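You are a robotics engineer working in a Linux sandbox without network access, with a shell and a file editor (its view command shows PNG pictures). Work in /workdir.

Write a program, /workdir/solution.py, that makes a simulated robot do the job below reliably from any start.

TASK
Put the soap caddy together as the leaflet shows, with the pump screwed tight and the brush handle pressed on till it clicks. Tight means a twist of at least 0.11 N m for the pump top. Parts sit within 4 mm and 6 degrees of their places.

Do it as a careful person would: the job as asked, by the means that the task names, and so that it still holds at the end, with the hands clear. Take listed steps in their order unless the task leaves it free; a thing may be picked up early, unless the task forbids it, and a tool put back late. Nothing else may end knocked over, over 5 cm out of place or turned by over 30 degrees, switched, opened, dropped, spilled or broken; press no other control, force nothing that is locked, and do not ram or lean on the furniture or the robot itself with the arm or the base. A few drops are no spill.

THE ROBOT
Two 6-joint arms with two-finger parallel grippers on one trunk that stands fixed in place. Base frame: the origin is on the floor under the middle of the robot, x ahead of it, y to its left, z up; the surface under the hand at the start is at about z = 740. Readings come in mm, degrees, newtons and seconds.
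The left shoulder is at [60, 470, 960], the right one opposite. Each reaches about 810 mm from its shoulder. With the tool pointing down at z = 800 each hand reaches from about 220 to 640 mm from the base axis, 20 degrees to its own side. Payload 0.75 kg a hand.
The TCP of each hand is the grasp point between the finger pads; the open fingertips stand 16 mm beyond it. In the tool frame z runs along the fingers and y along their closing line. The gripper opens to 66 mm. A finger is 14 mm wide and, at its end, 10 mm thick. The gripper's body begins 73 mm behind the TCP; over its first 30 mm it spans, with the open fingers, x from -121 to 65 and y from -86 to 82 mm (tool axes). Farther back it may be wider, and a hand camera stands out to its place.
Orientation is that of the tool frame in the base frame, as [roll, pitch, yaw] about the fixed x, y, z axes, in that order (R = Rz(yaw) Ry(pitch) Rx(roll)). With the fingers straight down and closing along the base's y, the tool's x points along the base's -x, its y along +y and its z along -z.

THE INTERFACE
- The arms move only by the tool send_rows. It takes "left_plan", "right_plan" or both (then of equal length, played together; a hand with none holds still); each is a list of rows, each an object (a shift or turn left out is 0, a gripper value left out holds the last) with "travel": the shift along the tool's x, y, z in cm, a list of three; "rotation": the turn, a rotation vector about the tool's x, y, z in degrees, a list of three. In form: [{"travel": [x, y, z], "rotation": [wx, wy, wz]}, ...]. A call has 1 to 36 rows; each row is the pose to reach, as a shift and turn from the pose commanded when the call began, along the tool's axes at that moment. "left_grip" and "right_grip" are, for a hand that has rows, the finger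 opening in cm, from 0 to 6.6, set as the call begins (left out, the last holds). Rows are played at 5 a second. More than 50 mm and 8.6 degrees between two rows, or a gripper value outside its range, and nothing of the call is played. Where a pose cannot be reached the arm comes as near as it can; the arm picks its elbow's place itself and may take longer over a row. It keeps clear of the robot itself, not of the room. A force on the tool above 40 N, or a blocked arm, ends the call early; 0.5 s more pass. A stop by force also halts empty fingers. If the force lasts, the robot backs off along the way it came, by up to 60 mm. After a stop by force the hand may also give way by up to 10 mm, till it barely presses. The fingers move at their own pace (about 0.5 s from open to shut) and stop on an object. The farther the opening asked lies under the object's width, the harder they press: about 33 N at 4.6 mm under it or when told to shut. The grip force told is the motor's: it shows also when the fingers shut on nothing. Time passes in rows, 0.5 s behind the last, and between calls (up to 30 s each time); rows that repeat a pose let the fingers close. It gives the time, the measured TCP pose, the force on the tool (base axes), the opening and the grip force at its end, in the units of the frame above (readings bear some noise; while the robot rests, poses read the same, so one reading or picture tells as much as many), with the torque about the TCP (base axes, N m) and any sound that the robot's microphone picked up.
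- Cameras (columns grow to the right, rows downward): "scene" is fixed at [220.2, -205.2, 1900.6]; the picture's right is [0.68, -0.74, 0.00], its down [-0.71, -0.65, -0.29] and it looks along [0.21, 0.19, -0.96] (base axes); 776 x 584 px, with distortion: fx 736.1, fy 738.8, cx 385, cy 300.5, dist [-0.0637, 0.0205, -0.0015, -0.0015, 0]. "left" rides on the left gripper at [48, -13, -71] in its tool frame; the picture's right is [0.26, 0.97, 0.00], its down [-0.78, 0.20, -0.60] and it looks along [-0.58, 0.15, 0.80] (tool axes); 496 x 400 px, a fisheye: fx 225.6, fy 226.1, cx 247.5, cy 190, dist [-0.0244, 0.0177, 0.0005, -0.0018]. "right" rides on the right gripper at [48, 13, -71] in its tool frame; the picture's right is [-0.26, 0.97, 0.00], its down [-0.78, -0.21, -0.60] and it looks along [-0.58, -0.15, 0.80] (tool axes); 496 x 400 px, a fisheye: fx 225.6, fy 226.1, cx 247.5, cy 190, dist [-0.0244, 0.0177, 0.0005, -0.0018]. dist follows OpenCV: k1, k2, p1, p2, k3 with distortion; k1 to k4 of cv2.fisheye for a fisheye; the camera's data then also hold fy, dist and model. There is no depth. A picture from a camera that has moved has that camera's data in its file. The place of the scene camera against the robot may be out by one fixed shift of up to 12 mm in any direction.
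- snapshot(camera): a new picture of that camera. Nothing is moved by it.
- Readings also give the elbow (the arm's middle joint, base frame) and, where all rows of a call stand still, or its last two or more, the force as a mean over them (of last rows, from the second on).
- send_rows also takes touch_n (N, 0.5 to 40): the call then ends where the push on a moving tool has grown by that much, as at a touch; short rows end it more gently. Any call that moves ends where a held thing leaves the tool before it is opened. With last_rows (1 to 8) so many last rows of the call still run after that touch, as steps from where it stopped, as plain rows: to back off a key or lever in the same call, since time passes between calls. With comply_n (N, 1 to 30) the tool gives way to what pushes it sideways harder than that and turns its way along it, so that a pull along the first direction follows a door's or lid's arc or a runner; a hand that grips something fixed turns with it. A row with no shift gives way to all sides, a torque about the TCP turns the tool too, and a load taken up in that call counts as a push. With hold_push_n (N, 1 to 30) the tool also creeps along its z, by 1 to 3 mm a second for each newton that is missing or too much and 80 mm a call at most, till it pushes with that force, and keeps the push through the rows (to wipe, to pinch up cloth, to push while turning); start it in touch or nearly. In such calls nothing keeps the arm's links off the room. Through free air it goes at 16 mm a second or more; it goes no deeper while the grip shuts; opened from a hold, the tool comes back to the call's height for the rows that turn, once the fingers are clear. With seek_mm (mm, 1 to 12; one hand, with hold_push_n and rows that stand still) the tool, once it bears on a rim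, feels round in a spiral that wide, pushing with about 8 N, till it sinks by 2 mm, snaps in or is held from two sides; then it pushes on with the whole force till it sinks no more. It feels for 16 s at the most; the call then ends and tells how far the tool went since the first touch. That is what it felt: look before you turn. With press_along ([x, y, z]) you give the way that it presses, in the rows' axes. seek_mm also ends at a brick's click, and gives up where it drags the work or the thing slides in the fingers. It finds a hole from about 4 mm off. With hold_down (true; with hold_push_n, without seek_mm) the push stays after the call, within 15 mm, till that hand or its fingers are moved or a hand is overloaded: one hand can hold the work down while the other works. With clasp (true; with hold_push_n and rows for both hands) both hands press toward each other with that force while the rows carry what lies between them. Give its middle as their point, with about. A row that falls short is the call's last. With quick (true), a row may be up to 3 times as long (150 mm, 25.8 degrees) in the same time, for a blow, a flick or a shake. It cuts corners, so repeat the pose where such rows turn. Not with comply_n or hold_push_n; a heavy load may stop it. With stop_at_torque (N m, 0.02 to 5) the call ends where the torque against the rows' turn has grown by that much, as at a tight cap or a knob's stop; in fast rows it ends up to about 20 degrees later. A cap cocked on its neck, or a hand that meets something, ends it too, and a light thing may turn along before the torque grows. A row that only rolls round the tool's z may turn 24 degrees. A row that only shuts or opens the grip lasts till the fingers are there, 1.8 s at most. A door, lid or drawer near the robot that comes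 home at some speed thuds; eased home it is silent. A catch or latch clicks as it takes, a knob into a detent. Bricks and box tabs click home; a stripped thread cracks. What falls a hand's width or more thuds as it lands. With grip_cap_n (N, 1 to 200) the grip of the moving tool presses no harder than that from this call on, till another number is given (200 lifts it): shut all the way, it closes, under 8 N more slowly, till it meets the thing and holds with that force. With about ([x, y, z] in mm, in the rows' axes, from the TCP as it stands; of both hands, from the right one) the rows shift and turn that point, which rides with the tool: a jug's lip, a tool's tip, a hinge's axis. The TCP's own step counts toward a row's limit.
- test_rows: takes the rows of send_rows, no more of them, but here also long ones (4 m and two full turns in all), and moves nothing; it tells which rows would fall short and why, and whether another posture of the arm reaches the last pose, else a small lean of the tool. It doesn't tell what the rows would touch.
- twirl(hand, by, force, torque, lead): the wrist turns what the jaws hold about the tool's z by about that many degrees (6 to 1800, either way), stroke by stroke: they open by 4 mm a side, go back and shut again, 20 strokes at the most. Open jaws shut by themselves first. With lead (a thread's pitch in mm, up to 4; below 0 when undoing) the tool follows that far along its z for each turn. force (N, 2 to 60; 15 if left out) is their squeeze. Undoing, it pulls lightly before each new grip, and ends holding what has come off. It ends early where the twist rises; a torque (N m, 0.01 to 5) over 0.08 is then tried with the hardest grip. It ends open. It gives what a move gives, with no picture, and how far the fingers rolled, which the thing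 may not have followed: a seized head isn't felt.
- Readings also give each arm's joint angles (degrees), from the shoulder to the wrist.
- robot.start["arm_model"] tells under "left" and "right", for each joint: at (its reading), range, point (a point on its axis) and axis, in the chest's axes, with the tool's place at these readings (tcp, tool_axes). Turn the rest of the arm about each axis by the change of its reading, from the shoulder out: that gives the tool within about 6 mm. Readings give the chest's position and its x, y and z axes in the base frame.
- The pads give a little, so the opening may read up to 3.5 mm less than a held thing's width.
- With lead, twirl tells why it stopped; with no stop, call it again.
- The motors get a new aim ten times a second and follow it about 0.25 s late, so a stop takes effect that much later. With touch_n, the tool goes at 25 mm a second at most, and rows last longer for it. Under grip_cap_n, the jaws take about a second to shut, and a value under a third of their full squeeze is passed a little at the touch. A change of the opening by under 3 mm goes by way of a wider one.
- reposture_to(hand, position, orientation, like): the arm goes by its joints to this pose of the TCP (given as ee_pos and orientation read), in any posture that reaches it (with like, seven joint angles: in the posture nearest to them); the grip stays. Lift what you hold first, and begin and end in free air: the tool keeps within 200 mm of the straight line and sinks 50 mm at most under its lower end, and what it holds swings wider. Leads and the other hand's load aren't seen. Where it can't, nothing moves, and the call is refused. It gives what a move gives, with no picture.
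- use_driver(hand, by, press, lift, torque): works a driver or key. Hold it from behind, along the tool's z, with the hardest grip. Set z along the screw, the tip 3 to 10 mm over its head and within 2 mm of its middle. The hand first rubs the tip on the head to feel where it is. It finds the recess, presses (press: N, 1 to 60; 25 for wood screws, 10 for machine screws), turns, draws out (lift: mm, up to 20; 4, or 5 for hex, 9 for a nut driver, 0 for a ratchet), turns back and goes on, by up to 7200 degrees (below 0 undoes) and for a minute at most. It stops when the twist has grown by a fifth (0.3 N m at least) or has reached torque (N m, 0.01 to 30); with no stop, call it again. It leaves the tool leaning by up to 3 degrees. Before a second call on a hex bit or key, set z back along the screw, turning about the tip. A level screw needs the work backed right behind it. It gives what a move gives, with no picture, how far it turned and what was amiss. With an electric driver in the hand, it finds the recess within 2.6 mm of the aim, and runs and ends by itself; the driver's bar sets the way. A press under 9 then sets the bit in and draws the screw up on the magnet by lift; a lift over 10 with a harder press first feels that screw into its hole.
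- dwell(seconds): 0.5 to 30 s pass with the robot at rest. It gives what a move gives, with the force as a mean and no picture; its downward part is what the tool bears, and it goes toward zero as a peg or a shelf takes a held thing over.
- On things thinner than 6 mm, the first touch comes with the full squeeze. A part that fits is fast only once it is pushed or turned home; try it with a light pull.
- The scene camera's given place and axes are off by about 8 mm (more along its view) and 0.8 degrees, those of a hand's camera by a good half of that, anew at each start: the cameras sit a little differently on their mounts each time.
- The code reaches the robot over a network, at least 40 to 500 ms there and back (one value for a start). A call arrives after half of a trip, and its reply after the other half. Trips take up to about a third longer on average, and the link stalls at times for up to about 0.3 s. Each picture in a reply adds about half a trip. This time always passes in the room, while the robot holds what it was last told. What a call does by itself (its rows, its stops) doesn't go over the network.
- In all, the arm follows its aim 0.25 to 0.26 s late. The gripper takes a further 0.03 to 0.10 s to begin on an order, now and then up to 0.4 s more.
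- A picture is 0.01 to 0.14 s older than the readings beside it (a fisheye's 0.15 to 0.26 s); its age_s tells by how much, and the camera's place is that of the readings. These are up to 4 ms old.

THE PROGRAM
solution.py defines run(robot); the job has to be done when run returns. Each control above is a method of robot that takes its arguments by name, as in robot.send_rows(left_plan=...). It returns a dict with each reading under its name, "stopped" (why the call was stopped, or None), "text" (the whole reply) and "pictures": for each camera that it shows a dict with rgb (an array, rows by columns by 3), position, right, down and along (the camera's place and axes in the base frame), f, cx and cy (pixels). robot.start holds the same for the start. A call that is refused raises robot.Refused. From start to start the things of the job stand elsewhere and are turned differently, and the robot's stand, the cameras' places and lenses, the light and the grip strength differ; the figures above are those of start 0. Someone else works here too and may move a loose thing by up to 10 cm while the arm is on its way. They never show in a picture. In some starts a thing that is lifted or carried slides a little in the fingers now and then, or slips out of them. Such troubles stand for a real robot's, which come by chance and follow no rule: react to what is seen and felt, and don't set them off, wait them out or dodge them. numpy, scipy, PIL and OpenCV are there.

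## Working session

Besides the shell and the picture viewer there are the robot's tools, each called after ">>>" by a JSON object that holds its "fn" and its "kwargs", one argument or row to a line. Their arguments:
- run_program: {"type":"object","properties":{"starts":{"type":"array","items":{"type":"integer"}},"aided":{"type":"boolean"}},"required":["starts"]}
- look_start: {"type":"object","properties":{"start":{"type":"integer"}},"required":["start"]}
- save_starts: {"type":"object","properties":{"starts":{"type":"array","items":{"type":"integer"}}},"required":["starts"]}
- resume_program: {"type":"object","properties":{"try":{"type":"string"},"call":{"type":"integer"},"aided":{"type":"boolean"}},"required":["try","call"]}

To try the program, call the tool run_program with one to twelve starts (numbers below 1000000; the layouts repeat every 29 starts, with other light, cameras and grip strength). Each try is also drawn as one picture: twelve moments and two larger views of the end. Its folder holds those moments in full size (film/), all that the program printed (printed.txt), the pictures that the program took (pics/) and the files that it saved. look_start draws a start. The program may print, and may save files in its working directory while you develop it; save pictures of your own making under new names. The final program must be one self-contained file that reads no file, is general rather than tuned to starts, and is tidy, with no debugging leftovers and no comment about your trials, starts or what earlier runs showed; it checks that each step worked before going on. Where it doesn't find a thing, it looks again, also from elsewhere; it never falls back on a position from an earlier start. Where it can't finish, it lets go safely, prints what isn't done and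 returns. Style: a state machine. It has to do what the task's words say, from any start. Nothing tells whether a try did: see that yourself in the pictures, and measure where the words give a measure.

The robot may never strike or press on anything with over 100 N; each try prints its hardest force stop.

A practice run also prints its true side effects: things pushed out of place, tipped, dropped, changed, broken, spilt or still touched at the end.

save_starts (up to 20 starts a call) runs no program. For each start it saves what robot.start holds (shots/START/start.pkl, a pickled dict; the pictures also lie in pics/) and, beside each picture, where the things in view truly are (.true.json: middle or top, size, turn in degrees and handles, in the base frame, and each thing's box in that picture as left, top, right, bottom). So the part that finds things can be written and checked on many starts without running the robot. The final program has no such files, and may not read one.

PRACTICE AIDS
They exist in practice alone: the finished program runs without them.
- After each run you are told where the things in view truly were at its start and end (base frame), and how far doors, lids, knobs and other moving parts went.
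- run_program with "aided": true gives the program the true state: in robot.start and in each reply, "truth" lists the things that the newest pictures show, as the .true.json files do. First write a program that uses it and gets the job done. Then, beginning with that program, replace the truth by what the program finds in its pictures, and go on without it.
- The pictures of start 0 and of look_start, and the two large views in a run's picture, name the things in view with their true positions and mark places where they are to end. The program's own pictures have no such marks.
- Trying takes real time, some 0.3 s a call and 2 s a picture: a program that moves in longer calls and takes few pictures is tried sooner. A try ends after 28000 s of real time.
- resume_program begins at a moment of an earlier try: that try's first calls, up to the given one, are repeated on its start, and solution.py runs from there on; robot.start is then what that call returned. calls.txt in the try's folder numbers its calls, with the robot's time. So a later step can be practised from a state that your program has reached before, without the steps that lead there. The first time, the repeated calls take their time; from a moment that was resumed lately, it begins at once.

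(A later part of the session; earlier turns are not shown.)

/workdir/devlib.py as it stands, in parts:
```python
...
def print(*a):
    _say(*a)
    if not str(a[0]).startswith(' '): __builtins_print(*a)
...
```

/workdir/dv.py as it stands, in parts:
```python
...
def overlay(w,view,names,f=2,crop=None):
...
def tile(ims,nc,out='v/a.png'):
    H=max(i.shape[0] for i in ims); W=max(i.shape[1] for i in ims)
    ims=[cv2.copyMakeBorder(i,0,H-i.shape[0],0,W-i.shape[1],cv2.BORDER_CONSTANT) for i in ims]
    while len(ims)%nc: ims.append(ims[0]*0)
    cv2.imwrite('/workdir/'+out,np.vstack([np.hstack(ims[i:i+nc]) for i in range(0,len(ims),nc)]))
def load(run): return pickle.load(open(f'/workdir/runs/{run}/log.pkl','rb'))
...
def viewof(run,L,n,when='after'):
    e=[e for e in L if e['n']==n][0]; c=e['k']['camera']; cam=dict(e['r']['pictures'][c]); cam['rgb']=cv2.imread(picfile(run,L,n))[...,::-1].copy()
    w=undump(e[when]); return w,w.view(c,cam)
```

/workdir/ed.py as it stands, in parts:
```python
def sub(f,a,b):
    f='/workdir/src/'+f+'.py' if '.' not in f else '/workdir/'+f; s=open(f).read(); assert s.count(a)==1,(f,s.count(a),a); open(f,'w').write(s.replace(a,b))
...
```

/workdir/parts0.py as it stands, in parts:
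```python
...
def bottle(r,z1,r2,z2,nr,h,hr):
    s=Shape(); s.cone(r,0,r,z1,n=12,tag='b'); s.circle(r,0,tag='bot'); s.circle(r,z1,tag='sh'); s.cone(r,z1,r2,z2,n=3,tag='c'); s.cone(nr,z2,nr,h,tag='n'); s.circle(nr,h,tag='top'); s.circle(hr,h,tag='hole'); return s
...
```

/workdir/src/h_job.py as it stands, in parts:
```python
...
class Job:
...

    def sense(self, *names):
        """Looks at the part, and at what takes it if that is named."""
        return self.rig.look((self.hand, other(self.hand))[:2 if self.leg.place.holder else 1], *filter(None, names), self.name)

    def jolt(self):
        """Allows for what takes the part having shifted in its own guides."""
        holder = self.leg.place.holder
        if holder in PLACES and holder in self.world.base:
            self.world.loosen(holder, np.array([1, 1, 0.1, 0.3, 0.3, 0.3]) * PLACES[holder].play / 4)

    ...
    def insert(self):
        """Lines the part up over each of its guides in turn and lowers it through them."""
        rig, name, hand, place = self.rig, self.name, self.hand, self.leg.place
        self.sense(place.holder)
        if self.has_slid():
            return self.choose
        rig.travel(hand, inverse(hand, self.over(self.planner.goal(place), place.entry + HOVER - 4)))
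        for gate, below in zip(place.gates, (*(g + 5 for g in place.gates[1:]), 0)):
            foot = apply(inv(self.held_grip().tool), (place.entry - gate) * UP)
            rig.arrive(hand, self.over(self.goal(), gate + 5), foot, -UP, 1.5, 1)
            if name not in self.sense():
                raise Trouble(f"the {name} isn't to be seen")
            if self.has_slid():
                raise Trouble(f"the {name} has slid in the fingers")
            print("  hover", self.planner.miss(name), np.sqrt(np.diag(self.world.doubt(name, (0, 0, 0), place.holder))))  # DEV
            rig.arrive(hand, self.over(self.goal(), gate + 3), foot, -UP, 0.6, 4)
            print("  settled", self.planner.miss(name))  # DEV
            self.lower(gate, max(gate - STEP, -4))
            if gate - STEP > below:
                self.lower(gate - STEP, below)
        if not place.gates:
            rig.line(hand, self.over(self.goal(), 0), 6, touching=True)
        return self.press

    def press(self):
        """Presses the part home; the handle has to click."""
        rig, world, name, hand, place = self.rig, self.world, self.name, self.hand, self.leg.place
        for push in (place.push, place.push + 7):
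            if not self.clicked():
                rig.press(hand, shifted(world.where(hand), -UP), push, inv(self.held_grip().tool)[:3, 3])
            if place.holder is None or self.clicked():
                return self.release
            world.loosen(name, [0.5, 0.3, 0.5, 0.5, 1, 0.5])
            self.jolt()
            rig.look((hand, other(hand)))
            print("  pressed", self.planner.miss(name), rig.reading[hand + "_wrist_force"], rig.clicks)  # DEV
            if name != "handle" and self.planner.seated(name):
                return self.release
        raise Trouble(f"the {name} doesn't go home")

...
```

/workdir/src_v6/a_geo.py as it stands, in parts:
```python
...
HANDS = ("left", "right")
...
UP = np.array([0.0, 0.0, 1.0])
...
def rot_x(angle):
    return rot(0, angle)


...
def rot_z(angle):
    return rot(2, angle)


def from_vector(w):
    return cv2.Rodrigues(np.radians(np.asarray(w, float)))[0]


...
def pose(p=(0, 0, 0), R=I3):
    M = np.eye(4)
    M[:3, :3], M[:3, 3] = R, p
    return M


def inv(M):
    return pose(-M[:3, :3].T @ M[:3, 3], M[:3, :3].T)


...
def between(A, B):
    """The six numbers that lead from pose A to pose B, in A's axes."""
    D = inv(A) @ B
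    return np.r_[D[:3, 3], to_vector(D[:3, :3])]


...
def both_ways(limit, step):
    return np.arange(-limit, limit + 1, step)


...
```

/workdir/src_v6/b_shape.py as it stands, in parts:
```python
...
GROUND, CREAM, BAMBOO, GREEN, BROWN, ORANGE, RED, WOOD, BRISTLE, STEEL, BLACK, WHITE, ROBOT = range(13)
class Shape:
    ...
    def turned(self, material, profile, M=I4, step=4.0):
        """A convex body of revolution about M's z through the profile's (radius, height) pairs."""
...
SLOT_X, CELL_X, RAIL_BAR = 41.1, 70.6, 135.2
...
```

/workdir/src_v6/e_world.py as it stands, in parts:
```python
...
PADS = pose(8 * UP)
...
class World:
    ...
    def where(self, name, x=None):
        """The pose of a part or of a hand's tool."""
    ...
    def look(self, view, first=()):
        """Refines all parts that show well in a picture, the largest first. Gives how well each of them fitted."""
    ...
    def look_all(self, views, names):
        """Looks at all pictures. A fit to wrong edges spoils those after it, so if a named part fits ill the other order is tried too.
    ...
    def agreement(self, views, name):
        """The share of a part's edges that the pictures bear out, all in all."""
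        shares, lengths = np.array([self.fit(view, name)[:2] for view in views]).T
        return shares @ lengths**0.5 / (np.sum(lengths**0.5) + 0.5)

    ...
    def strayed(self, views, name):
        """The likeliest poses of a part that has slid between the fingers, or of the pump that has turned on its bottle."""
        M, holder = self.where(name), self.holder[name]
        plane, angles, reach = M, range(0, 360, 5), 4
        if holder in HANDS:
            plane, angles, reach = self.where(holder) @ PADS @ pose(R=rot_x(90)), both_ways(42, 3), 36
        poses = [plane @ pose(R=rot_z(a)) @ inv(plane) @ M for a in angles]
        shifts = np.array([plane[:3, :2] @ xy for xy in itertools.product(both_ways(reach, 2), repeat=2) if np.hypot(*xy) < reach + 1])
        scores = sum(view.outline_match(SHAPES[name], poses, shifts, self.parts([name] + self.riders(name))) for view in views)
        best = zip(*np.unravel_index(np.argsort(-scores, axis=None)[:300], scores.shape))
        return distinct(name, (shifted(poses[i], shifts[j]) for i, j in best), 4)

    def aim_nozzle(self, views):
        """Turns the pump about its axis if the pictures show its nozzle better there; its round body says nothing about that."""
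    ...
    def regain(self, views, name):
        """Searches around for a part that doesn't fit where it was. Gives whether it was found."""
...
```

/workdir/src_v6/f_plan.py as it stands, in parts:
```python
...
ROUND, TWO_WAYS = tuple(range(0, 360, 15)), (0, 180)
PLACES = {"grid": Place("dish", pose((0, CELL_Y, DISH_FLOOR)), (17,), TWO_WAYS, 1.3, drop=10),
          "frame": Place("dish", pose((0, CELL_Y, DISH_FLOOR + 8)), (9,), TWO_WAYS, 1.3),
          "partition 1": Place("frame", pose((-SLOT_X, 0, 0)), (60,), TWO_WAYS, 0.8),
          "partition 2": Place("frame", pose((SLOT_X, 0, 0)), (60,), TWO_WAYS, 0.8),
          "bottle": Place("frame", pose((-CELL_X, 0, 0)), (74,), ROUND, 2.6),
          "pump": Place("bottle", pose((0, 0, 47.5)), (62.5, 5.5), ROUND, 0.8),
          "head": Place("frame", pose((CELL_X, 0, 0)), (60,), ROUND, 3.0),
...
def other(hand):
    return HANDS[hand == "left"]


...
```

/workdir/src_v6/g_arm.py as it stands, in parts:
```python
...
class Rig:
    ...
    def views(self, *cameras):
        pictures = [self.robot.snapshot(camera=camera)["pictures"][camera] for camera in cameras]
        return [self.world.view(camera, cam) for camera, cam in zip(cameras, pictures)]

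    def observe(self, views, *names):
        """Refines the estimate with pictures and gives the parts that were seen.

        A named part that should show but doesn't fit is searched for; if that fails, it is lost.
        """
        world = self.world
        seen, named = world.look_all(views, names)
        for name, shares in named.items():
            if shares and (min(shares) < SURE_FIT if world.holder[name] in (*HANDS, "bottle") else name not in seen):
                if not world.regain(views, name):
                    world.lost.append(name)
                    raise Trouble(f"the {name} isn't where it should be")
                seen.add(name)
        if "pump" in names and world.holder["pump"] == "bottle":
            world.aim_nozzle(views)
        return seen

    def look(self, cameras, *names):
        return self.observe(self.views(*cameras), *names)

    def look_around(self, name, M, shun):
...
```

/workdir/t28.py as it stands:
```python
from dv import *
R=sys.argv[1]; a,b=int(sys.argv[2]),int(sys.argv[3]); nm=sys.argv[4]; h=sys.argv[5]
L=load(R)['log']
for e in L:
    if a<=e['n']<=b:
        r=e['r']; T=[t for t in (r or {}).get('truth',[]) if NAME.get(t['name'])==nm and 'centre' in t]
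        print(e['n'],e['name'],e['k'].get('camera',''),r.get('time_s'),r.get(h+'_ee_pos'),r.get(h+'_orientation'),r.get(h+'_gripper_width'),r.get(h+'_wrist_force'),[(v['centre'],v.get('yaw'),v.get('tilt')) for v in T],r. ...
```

```bash
cd /workdir; export OMP_NUM_THREADS=1 OPENBLAS_NUM_THREADS=1; sed -n 255,285p src/b_shape.py; cat ed.py; python - <<'EOF'
from ed import *
sub('f_plan','(62.5, 5.5), ROUND, 0.8),','(62.5, 5.5), ROUND, 0.8, drop=2.5),')
sub('g_arm','''    def observe(self, views, *names):
        """Refines the estimate with pictures and gives the parts that were seen.

        A named part that should show but doesn't fit is searched for; if that fails, it is lost.
        """
        world = self.world
        seen, named = world.look_all(views, names)
        for name, shares in named.items():
''','''    def observe(self, views, *names, beside=()):
        """Refines the estimate with pictures, by the named parts and those beside them first, and gives the parts that were seen.

        A named part that should show but doesn't fit is searched for; if that fails, it is lost.
        """
        world = self.world
        seen, fits = world.look_all(views, (*beside, *names))
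        for name in names:
            shares = fits.get(name)
''')
sub('g_arm','''    def look(self, cameras, *names):
        return self.observe(self.views(*cameras), *names)
''','''    def look(self, cameras, *names, beside=()):
        return self.observe(self.views(*cameras), *names, beside=beside)
''')
sub('h_job','''    def sense(self, *names):
        """Looks at the part, and at what takes it if that is named."""
        return self.rig.look((self.hand, other(self.hand))[:2 if self.leg.place.holder else 1], *filter(None, names), self.name)
''','''    def sense(self, *names):
        """Looks at the part and at what takes it. Those that are named have to be found."""
        holder = self.leg.place.holder
        beside = [name for name in (holder, self.name) if name and name not in names]
        return self.rig.look((self.hand, other(self.hand))[:2 if holder else 1], *filter(None, names), beside=beside)
''')
sub('h_job','''        self.sense(place.holder)
''','''        self.sense(place.holder, name)
''')
sub('h_job','if name not in self.sense():','if name not in self.sense(name):')
sub('h_job','''            rig.look((hand, other(hand)))
''','''            self.sense()
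''')
sub('h_job','''        self.jolt()
        self.sense()
        print("  placed"''','''        self.jolt()
        self.sense(self.name)
        print("  placed"''')
sub('e_world','''        """The likeliest poses of a part that has slid between the fingers, or of the pump that has turned on its bottle."""
        M, holder = self.where(name), self.holder[name]
        plane, angles, reach = M, range(0, 360, 5), 4
        if holder in HANDS:
            plane, angles, reach = self.where(holder) @ PADS @ pose(R=rot_x(90)), both_ways(42, 3), 36
        poses = [plane @ pose(R=rot_z(a)) @ inv(plane) @ M for a in angles]
''','''        """The likeliest poses of a part that has slid between the fingers, or of the pump that has turned or tipped on its bottle."""
        M, holder = self.where(name), self.holder[name]
        if holder in HANDS:
            plane, turns, reach = self.where(holder) @ PADS @ pose(R=rot_x(90)), [rot_z(a) for a in both_ways(42, 3)], 36
        else:
            plane, turns, reach = M @ pose(COLLAR_RIM * UP), [rot_z(a) for a in range(0, 360, 5)], 6
            turns += [from_vector(lean * rot_z(a)[:, 0]) for a in range(0, 360, 20) for lean in (10, 20)]
        poses = [plane @ pose(R=R) @ inv(plane) @ M for R in turns]
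''')
EOF
grep -n "self.sense\|rig.look(" src/h_job.py
```

```text
def pump_body():
    s = Shape()
    s.turned(WHITE, [(2.5, 0), (2.5, 57.4)])
    s.turned(BLACK, [(14.75, 57.4), (14.75, 75)])
    s.turned(STEEL, [(4.6, 75), (4.6, 89.9)])
    s.turned(BLACK, [(10.6, 89.9), (10.6, 100.3)])
    for r, z in ((2.5, 0), (14.75, 57.4), (14.75, 75), (10.6, 89.9), (10.6, 100.3)):
        s.circle(r, z)
    return s


def leaflet_shape():
    s = Shape(berth=6)
    corners = [(-210, 0, 2.5), (210, 0, 2.5), (210, 147, 263.5), (-210, 147, 263.5)]
    s.solid(CREAM, corners + [(x, y + 3, z) for x, y, z in corners])
    for a, b in zip(corners, corners[1:] + corners[:1]):
        s.line(a, b, 12)
    drawings = {GREEN: ([(18, 238), (30, 246), (79, 229), (69, 206), (18, 222)], [(-62, 52), (5, 38), (-4, 24), (-62, 40)],
                        [(3, 145), (68, 122), (59, 108), (3, 122)]),
                BAMBOO: ([(100, 22), (150, 22), (150, 51), (100, 51)], [(-90, 234), (-81, 242), (-19, 220), (-27, 211)]),
                RED: ([(158, 27), (178, 27), (178, 47), (158, 47)],)}
    for material, outlines in drawings.items():
        for outline in outlines:
            s.solid(material, [(x, 0.491 * up - proud, 2.5 + 0.871 * up) for x, up in outline for proud in (0, 1)])
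    return s.done()


SHAPES = {"leaflet": leaflet_shape(), "dish": dish_shape(), "grid": grid_shape(), "frame": frame_shape(),
          "stand": stand_shape(), "partition 1": partition_shape(), "partition 2": partition_shape(), "bottle": bottle_shape(),
def sub(f,a,b):
    f='/workdir/src/'+f+'.py' if '.' not in f else '/workdir/'+f; s=open(f).read(); assert s.count(a)==1,(f,s.count(a),a); open(f,'w').write(s.replace(a,b))
def block(f,start,end,new):
    f='/workdir/src/'+f+'.py'; s=open(f).read(); assert s.count(start)==1,(f,s.count(start),start); i=s.index(start); j=s.index(end,i+len(start)); open(f,'w').write(s[:i]+new+s[j:])
110:        return self.rig.look((self.hand, other(self.hand))[:2 if holder else 1], *filter(None, names), beside=beside)
299:            rig.look([hand], name)
366:            rig.look([hand], self.name)
392:        self.sense(place.holder, name)
399:            if name not in self.sense(name):
423:            self.sense()
443:        self.sense(self.name)
515:        rig.look([hand], "pump")
525:        self.rig.look([hand], "pump")
```

```bash
cd /workdir; export OMP_NUM_THREADS=1 OPENBLAS_NUM_THREADS=1; grep -n "^[A-Z_, ]* = " src/b_shape.py | cut -c1-170; python - <<'EOF'
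from ed import *
sub('b_shape','''    s.turned(WHITE, [(2.5, 0), (2.5, 57.4)])
    s.turned(BLACK, [(14.75, 57.4), (14.75, 75)])
''','''    s.turned(WHITE, [(2.5, 0), (2.5, COLLAR_RIM)])
    s.turned(BLACK, [(14.75, COLLAR_RIM), (14.75, 75)])
''')
sub('b_shape','((2.5, 0), (14.75, 57.4), (14.75, 75)','((2.5, 0), (14.75, COLLAR_RIM), (14.75, 75)')
EOF
```

```text
4:GROUND, CREAM, BAMBOO, GREEN, BROWN, ORANGE, RED, WOOD, BRISTLE, STEEL, BLACK, WHITE, ROBOT = range(13)
140:SIDES = (-1, 1)
141:CELL_Y, DISH_FLOOR, SOCKET_X, SOCKET_Y, SOCKET_TOP = -13.9, 10.0, 80.2, 37.2, 36.0
142:SLOT_X, CELL_X, RAIL_BAR = 41.1, 70.6, 135.2
192:STAND_SLOTS = (pose((-50.1, 0, 8)), pose((-5.0, 0, 8)))
284:SHAPES = {"leaflet": leaflet_shape(), "dish": dish_shape(), "grid": grid_shape(), "frame": frame_shape(),
287:NOZZLE, PUMP_BODY = with_nozzle(Shape()), pump_body().done()
```

```bash
cd /workdir; export OMP_NUM_THREADS=1 OPENBLAS_NUM_THREADS=1; python - <<'EOF'
from ed import *
sub('b_shape','SLOT_X, CELL_X, RAIL_BAR = 41.1, 70.6, 135.2','SLOT_X, CELL_X, RAIL_BAR, COLLAR_RIM = 41.1, 70.6, 135.2, 57.4')
EOF
cat > t35.py <<'EOF'
from dv import *
R=sys.argv[1]; L=load(R)['log']; a,b=int(sys.argv[2]),int(sys.argv[3]); name='pump'; holder=PLACES[name].holder
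_,va=viewof(R,L,a,'before'); w,vb=viewof(R,L,b,'before'); hand=va.camera
seen,named=w.look_all([va,vb],(holder,name)); print(named)
t=time.time(); print(w.regain([va,vb],name),time.time()-t); w.aim_nozzle([va,vb])
print(between(w.where(holder)@PLACES[name].seat,w.where(name)), np.degrees(np.arccos(w.where(name)[2,2])), w.agreement([va,vb],name))
tile([overlay(w,v,['pump','bottle'],2.5,(100,40,400,300)) for v in (va,vb)],2,sys.argv[4])
EOF
python t35.py 043_start194 293 294 v/a.png > /tmp/a.txt & python t35.py 042_start189 279 280 v/b.png; wait; cat /tmp/a.txt; python -c "
import cv2,numpy as np
cv2.imwrite('v/a.png',np.vstack([cv2.imread('v/a.png'),cv2.imread('v/b.png')]))"; python t28.py 042_start189 277 280 pump right | cut -c1-200
```

```text
{'bottle': [np.float64(0.8709383499941433), np.float64(0.7982029178132637)], 'pump': [np.float64(0.5647336359817328), np.float64(0.5026932584745833)]}
   adopt pump [0.45] [0. 0. 0. 0. 0. 0.]
   adopt pump [0.46, 0.77, 0.76, 0.62, 0.59] [-15.76 -12.34   2.4  -14.61  16.95   3.25]
True 4.94088339805603
   nozzle 21 0.35 0.97
[ -7.26 -14.08   5.21 -13.86  15.47  38.83] 20.207547935759262 0.9279814927256848
{'bottle': [np.float64(0.9855867816113391), np.float64(0.6810768384504604)], 'pump': [np.float64(0.5009577460029753), np.float64(0.3654340274216972)]}
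   adopt pump [0.43] [0. 0. 0. 0. 0. 0.]
   adopt pump [0.42, 0.67, 0.7, 0.68, 0.69] [-10.82 -15.7    3.66 -19.67  11.3    2.58]
True 4.805855989456177
   nozzle 24 0.27 0.85
[ 15.93   6.24   5.92 -26.85 -15.7  157.68] 22.094708641719212 0.8710031164131481
277 send_rows  671.5 [285.4, 75.5, 874.1] [171.9, 79.8, -118.9] 41.8 [0.0, 1.9, -0.5] [([308.0, 65.0, 859.0], 75.0, 20)] 
278 send_rows  674.0 [262.2, 26.6, 883.9] [171.4, 79.8, -118.9] 41.8 [1.4, 2.8, -3.7] [([308.0, 65.0, 859.0], 75.0, 20)] 
279 snapshot right None None None None None [([308.0, 65.0, 859.0], 75.0, 20)] 
280 snapshot left None None None None None [([308.0, 65.0, 859.0], 75.0, 20)] 
```

View /workdir/v/a.png

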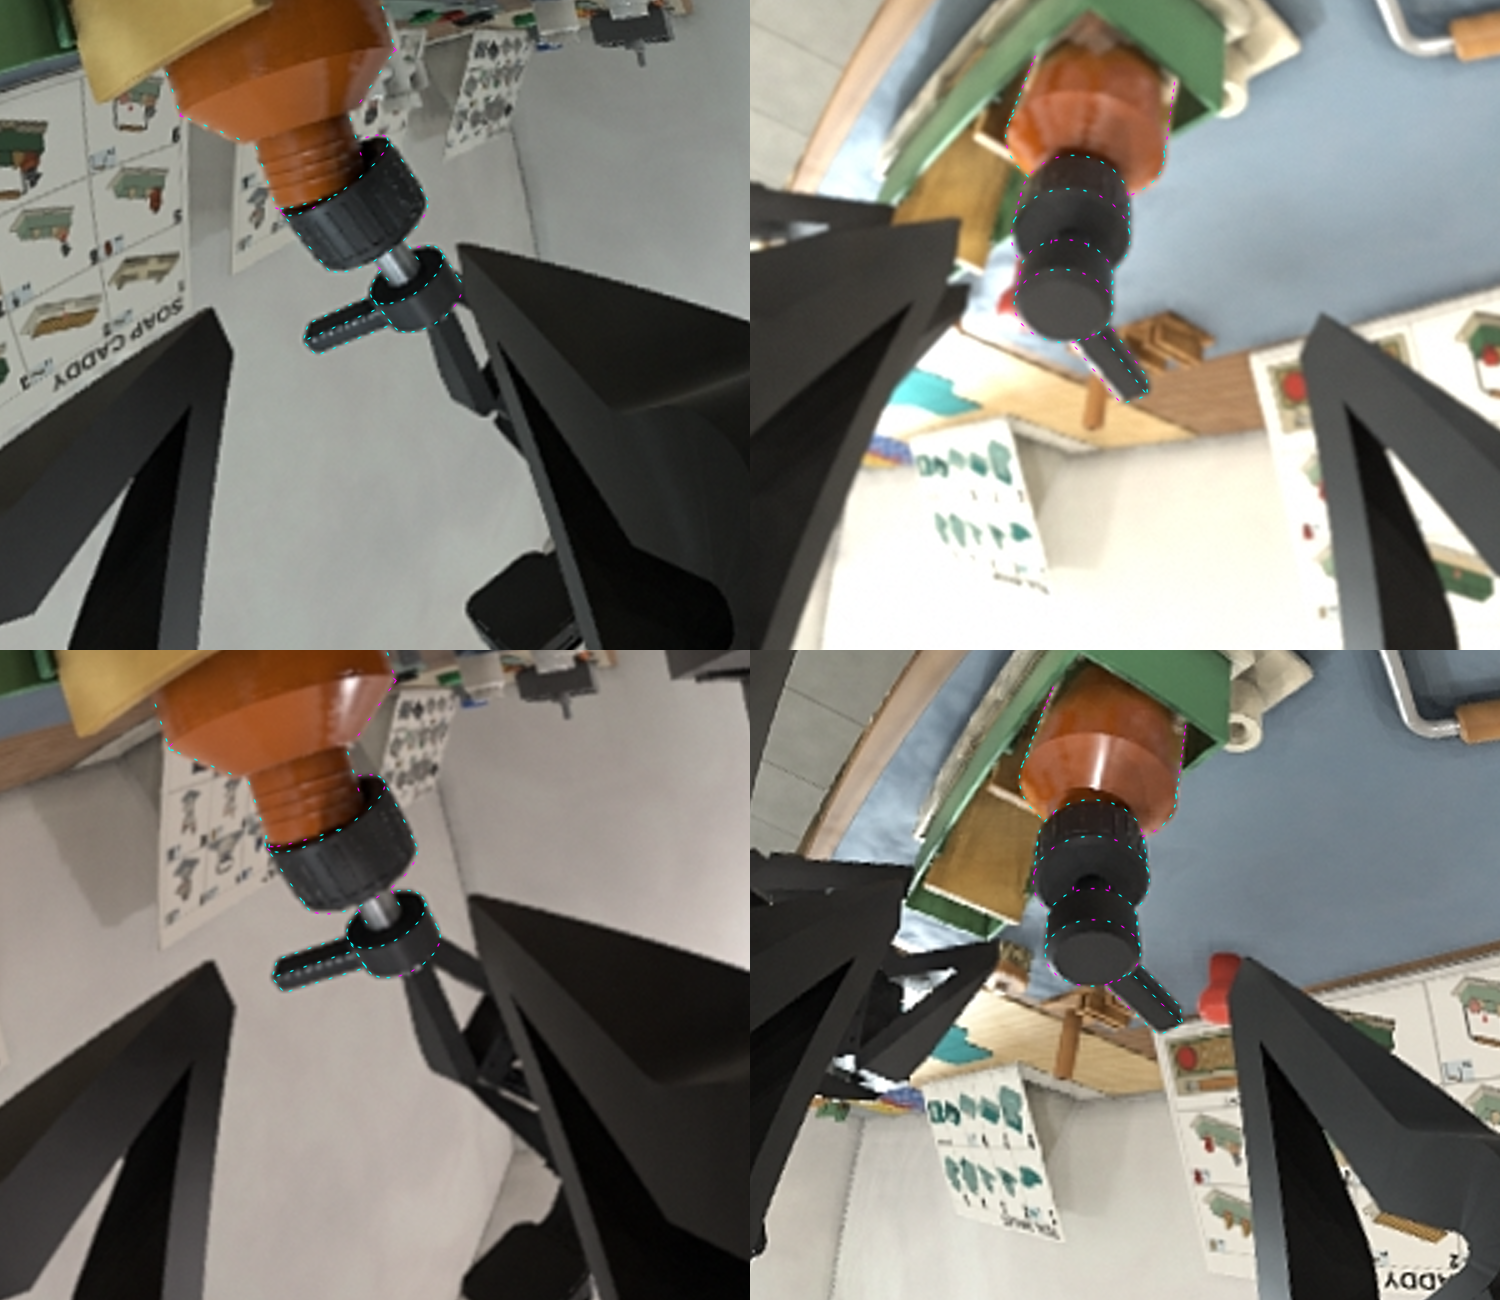

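```bash
cd /workdir; cat mk.sh; cat dev.json; ./mk.sh devlib.py; python -c "import solution" && echo ok
```

```text
#!/bin/bash
# usage: mk.sh extra files...   builds solution.py from src
cd /workdir; cat src/[a-z]_*.py | grep -v '^from [a-z]_[a-z]* import \*' > solution.py; for f in "$@"; do cat $f >> solution.py; done; python -m py_compile solution.py
{}
ok
```

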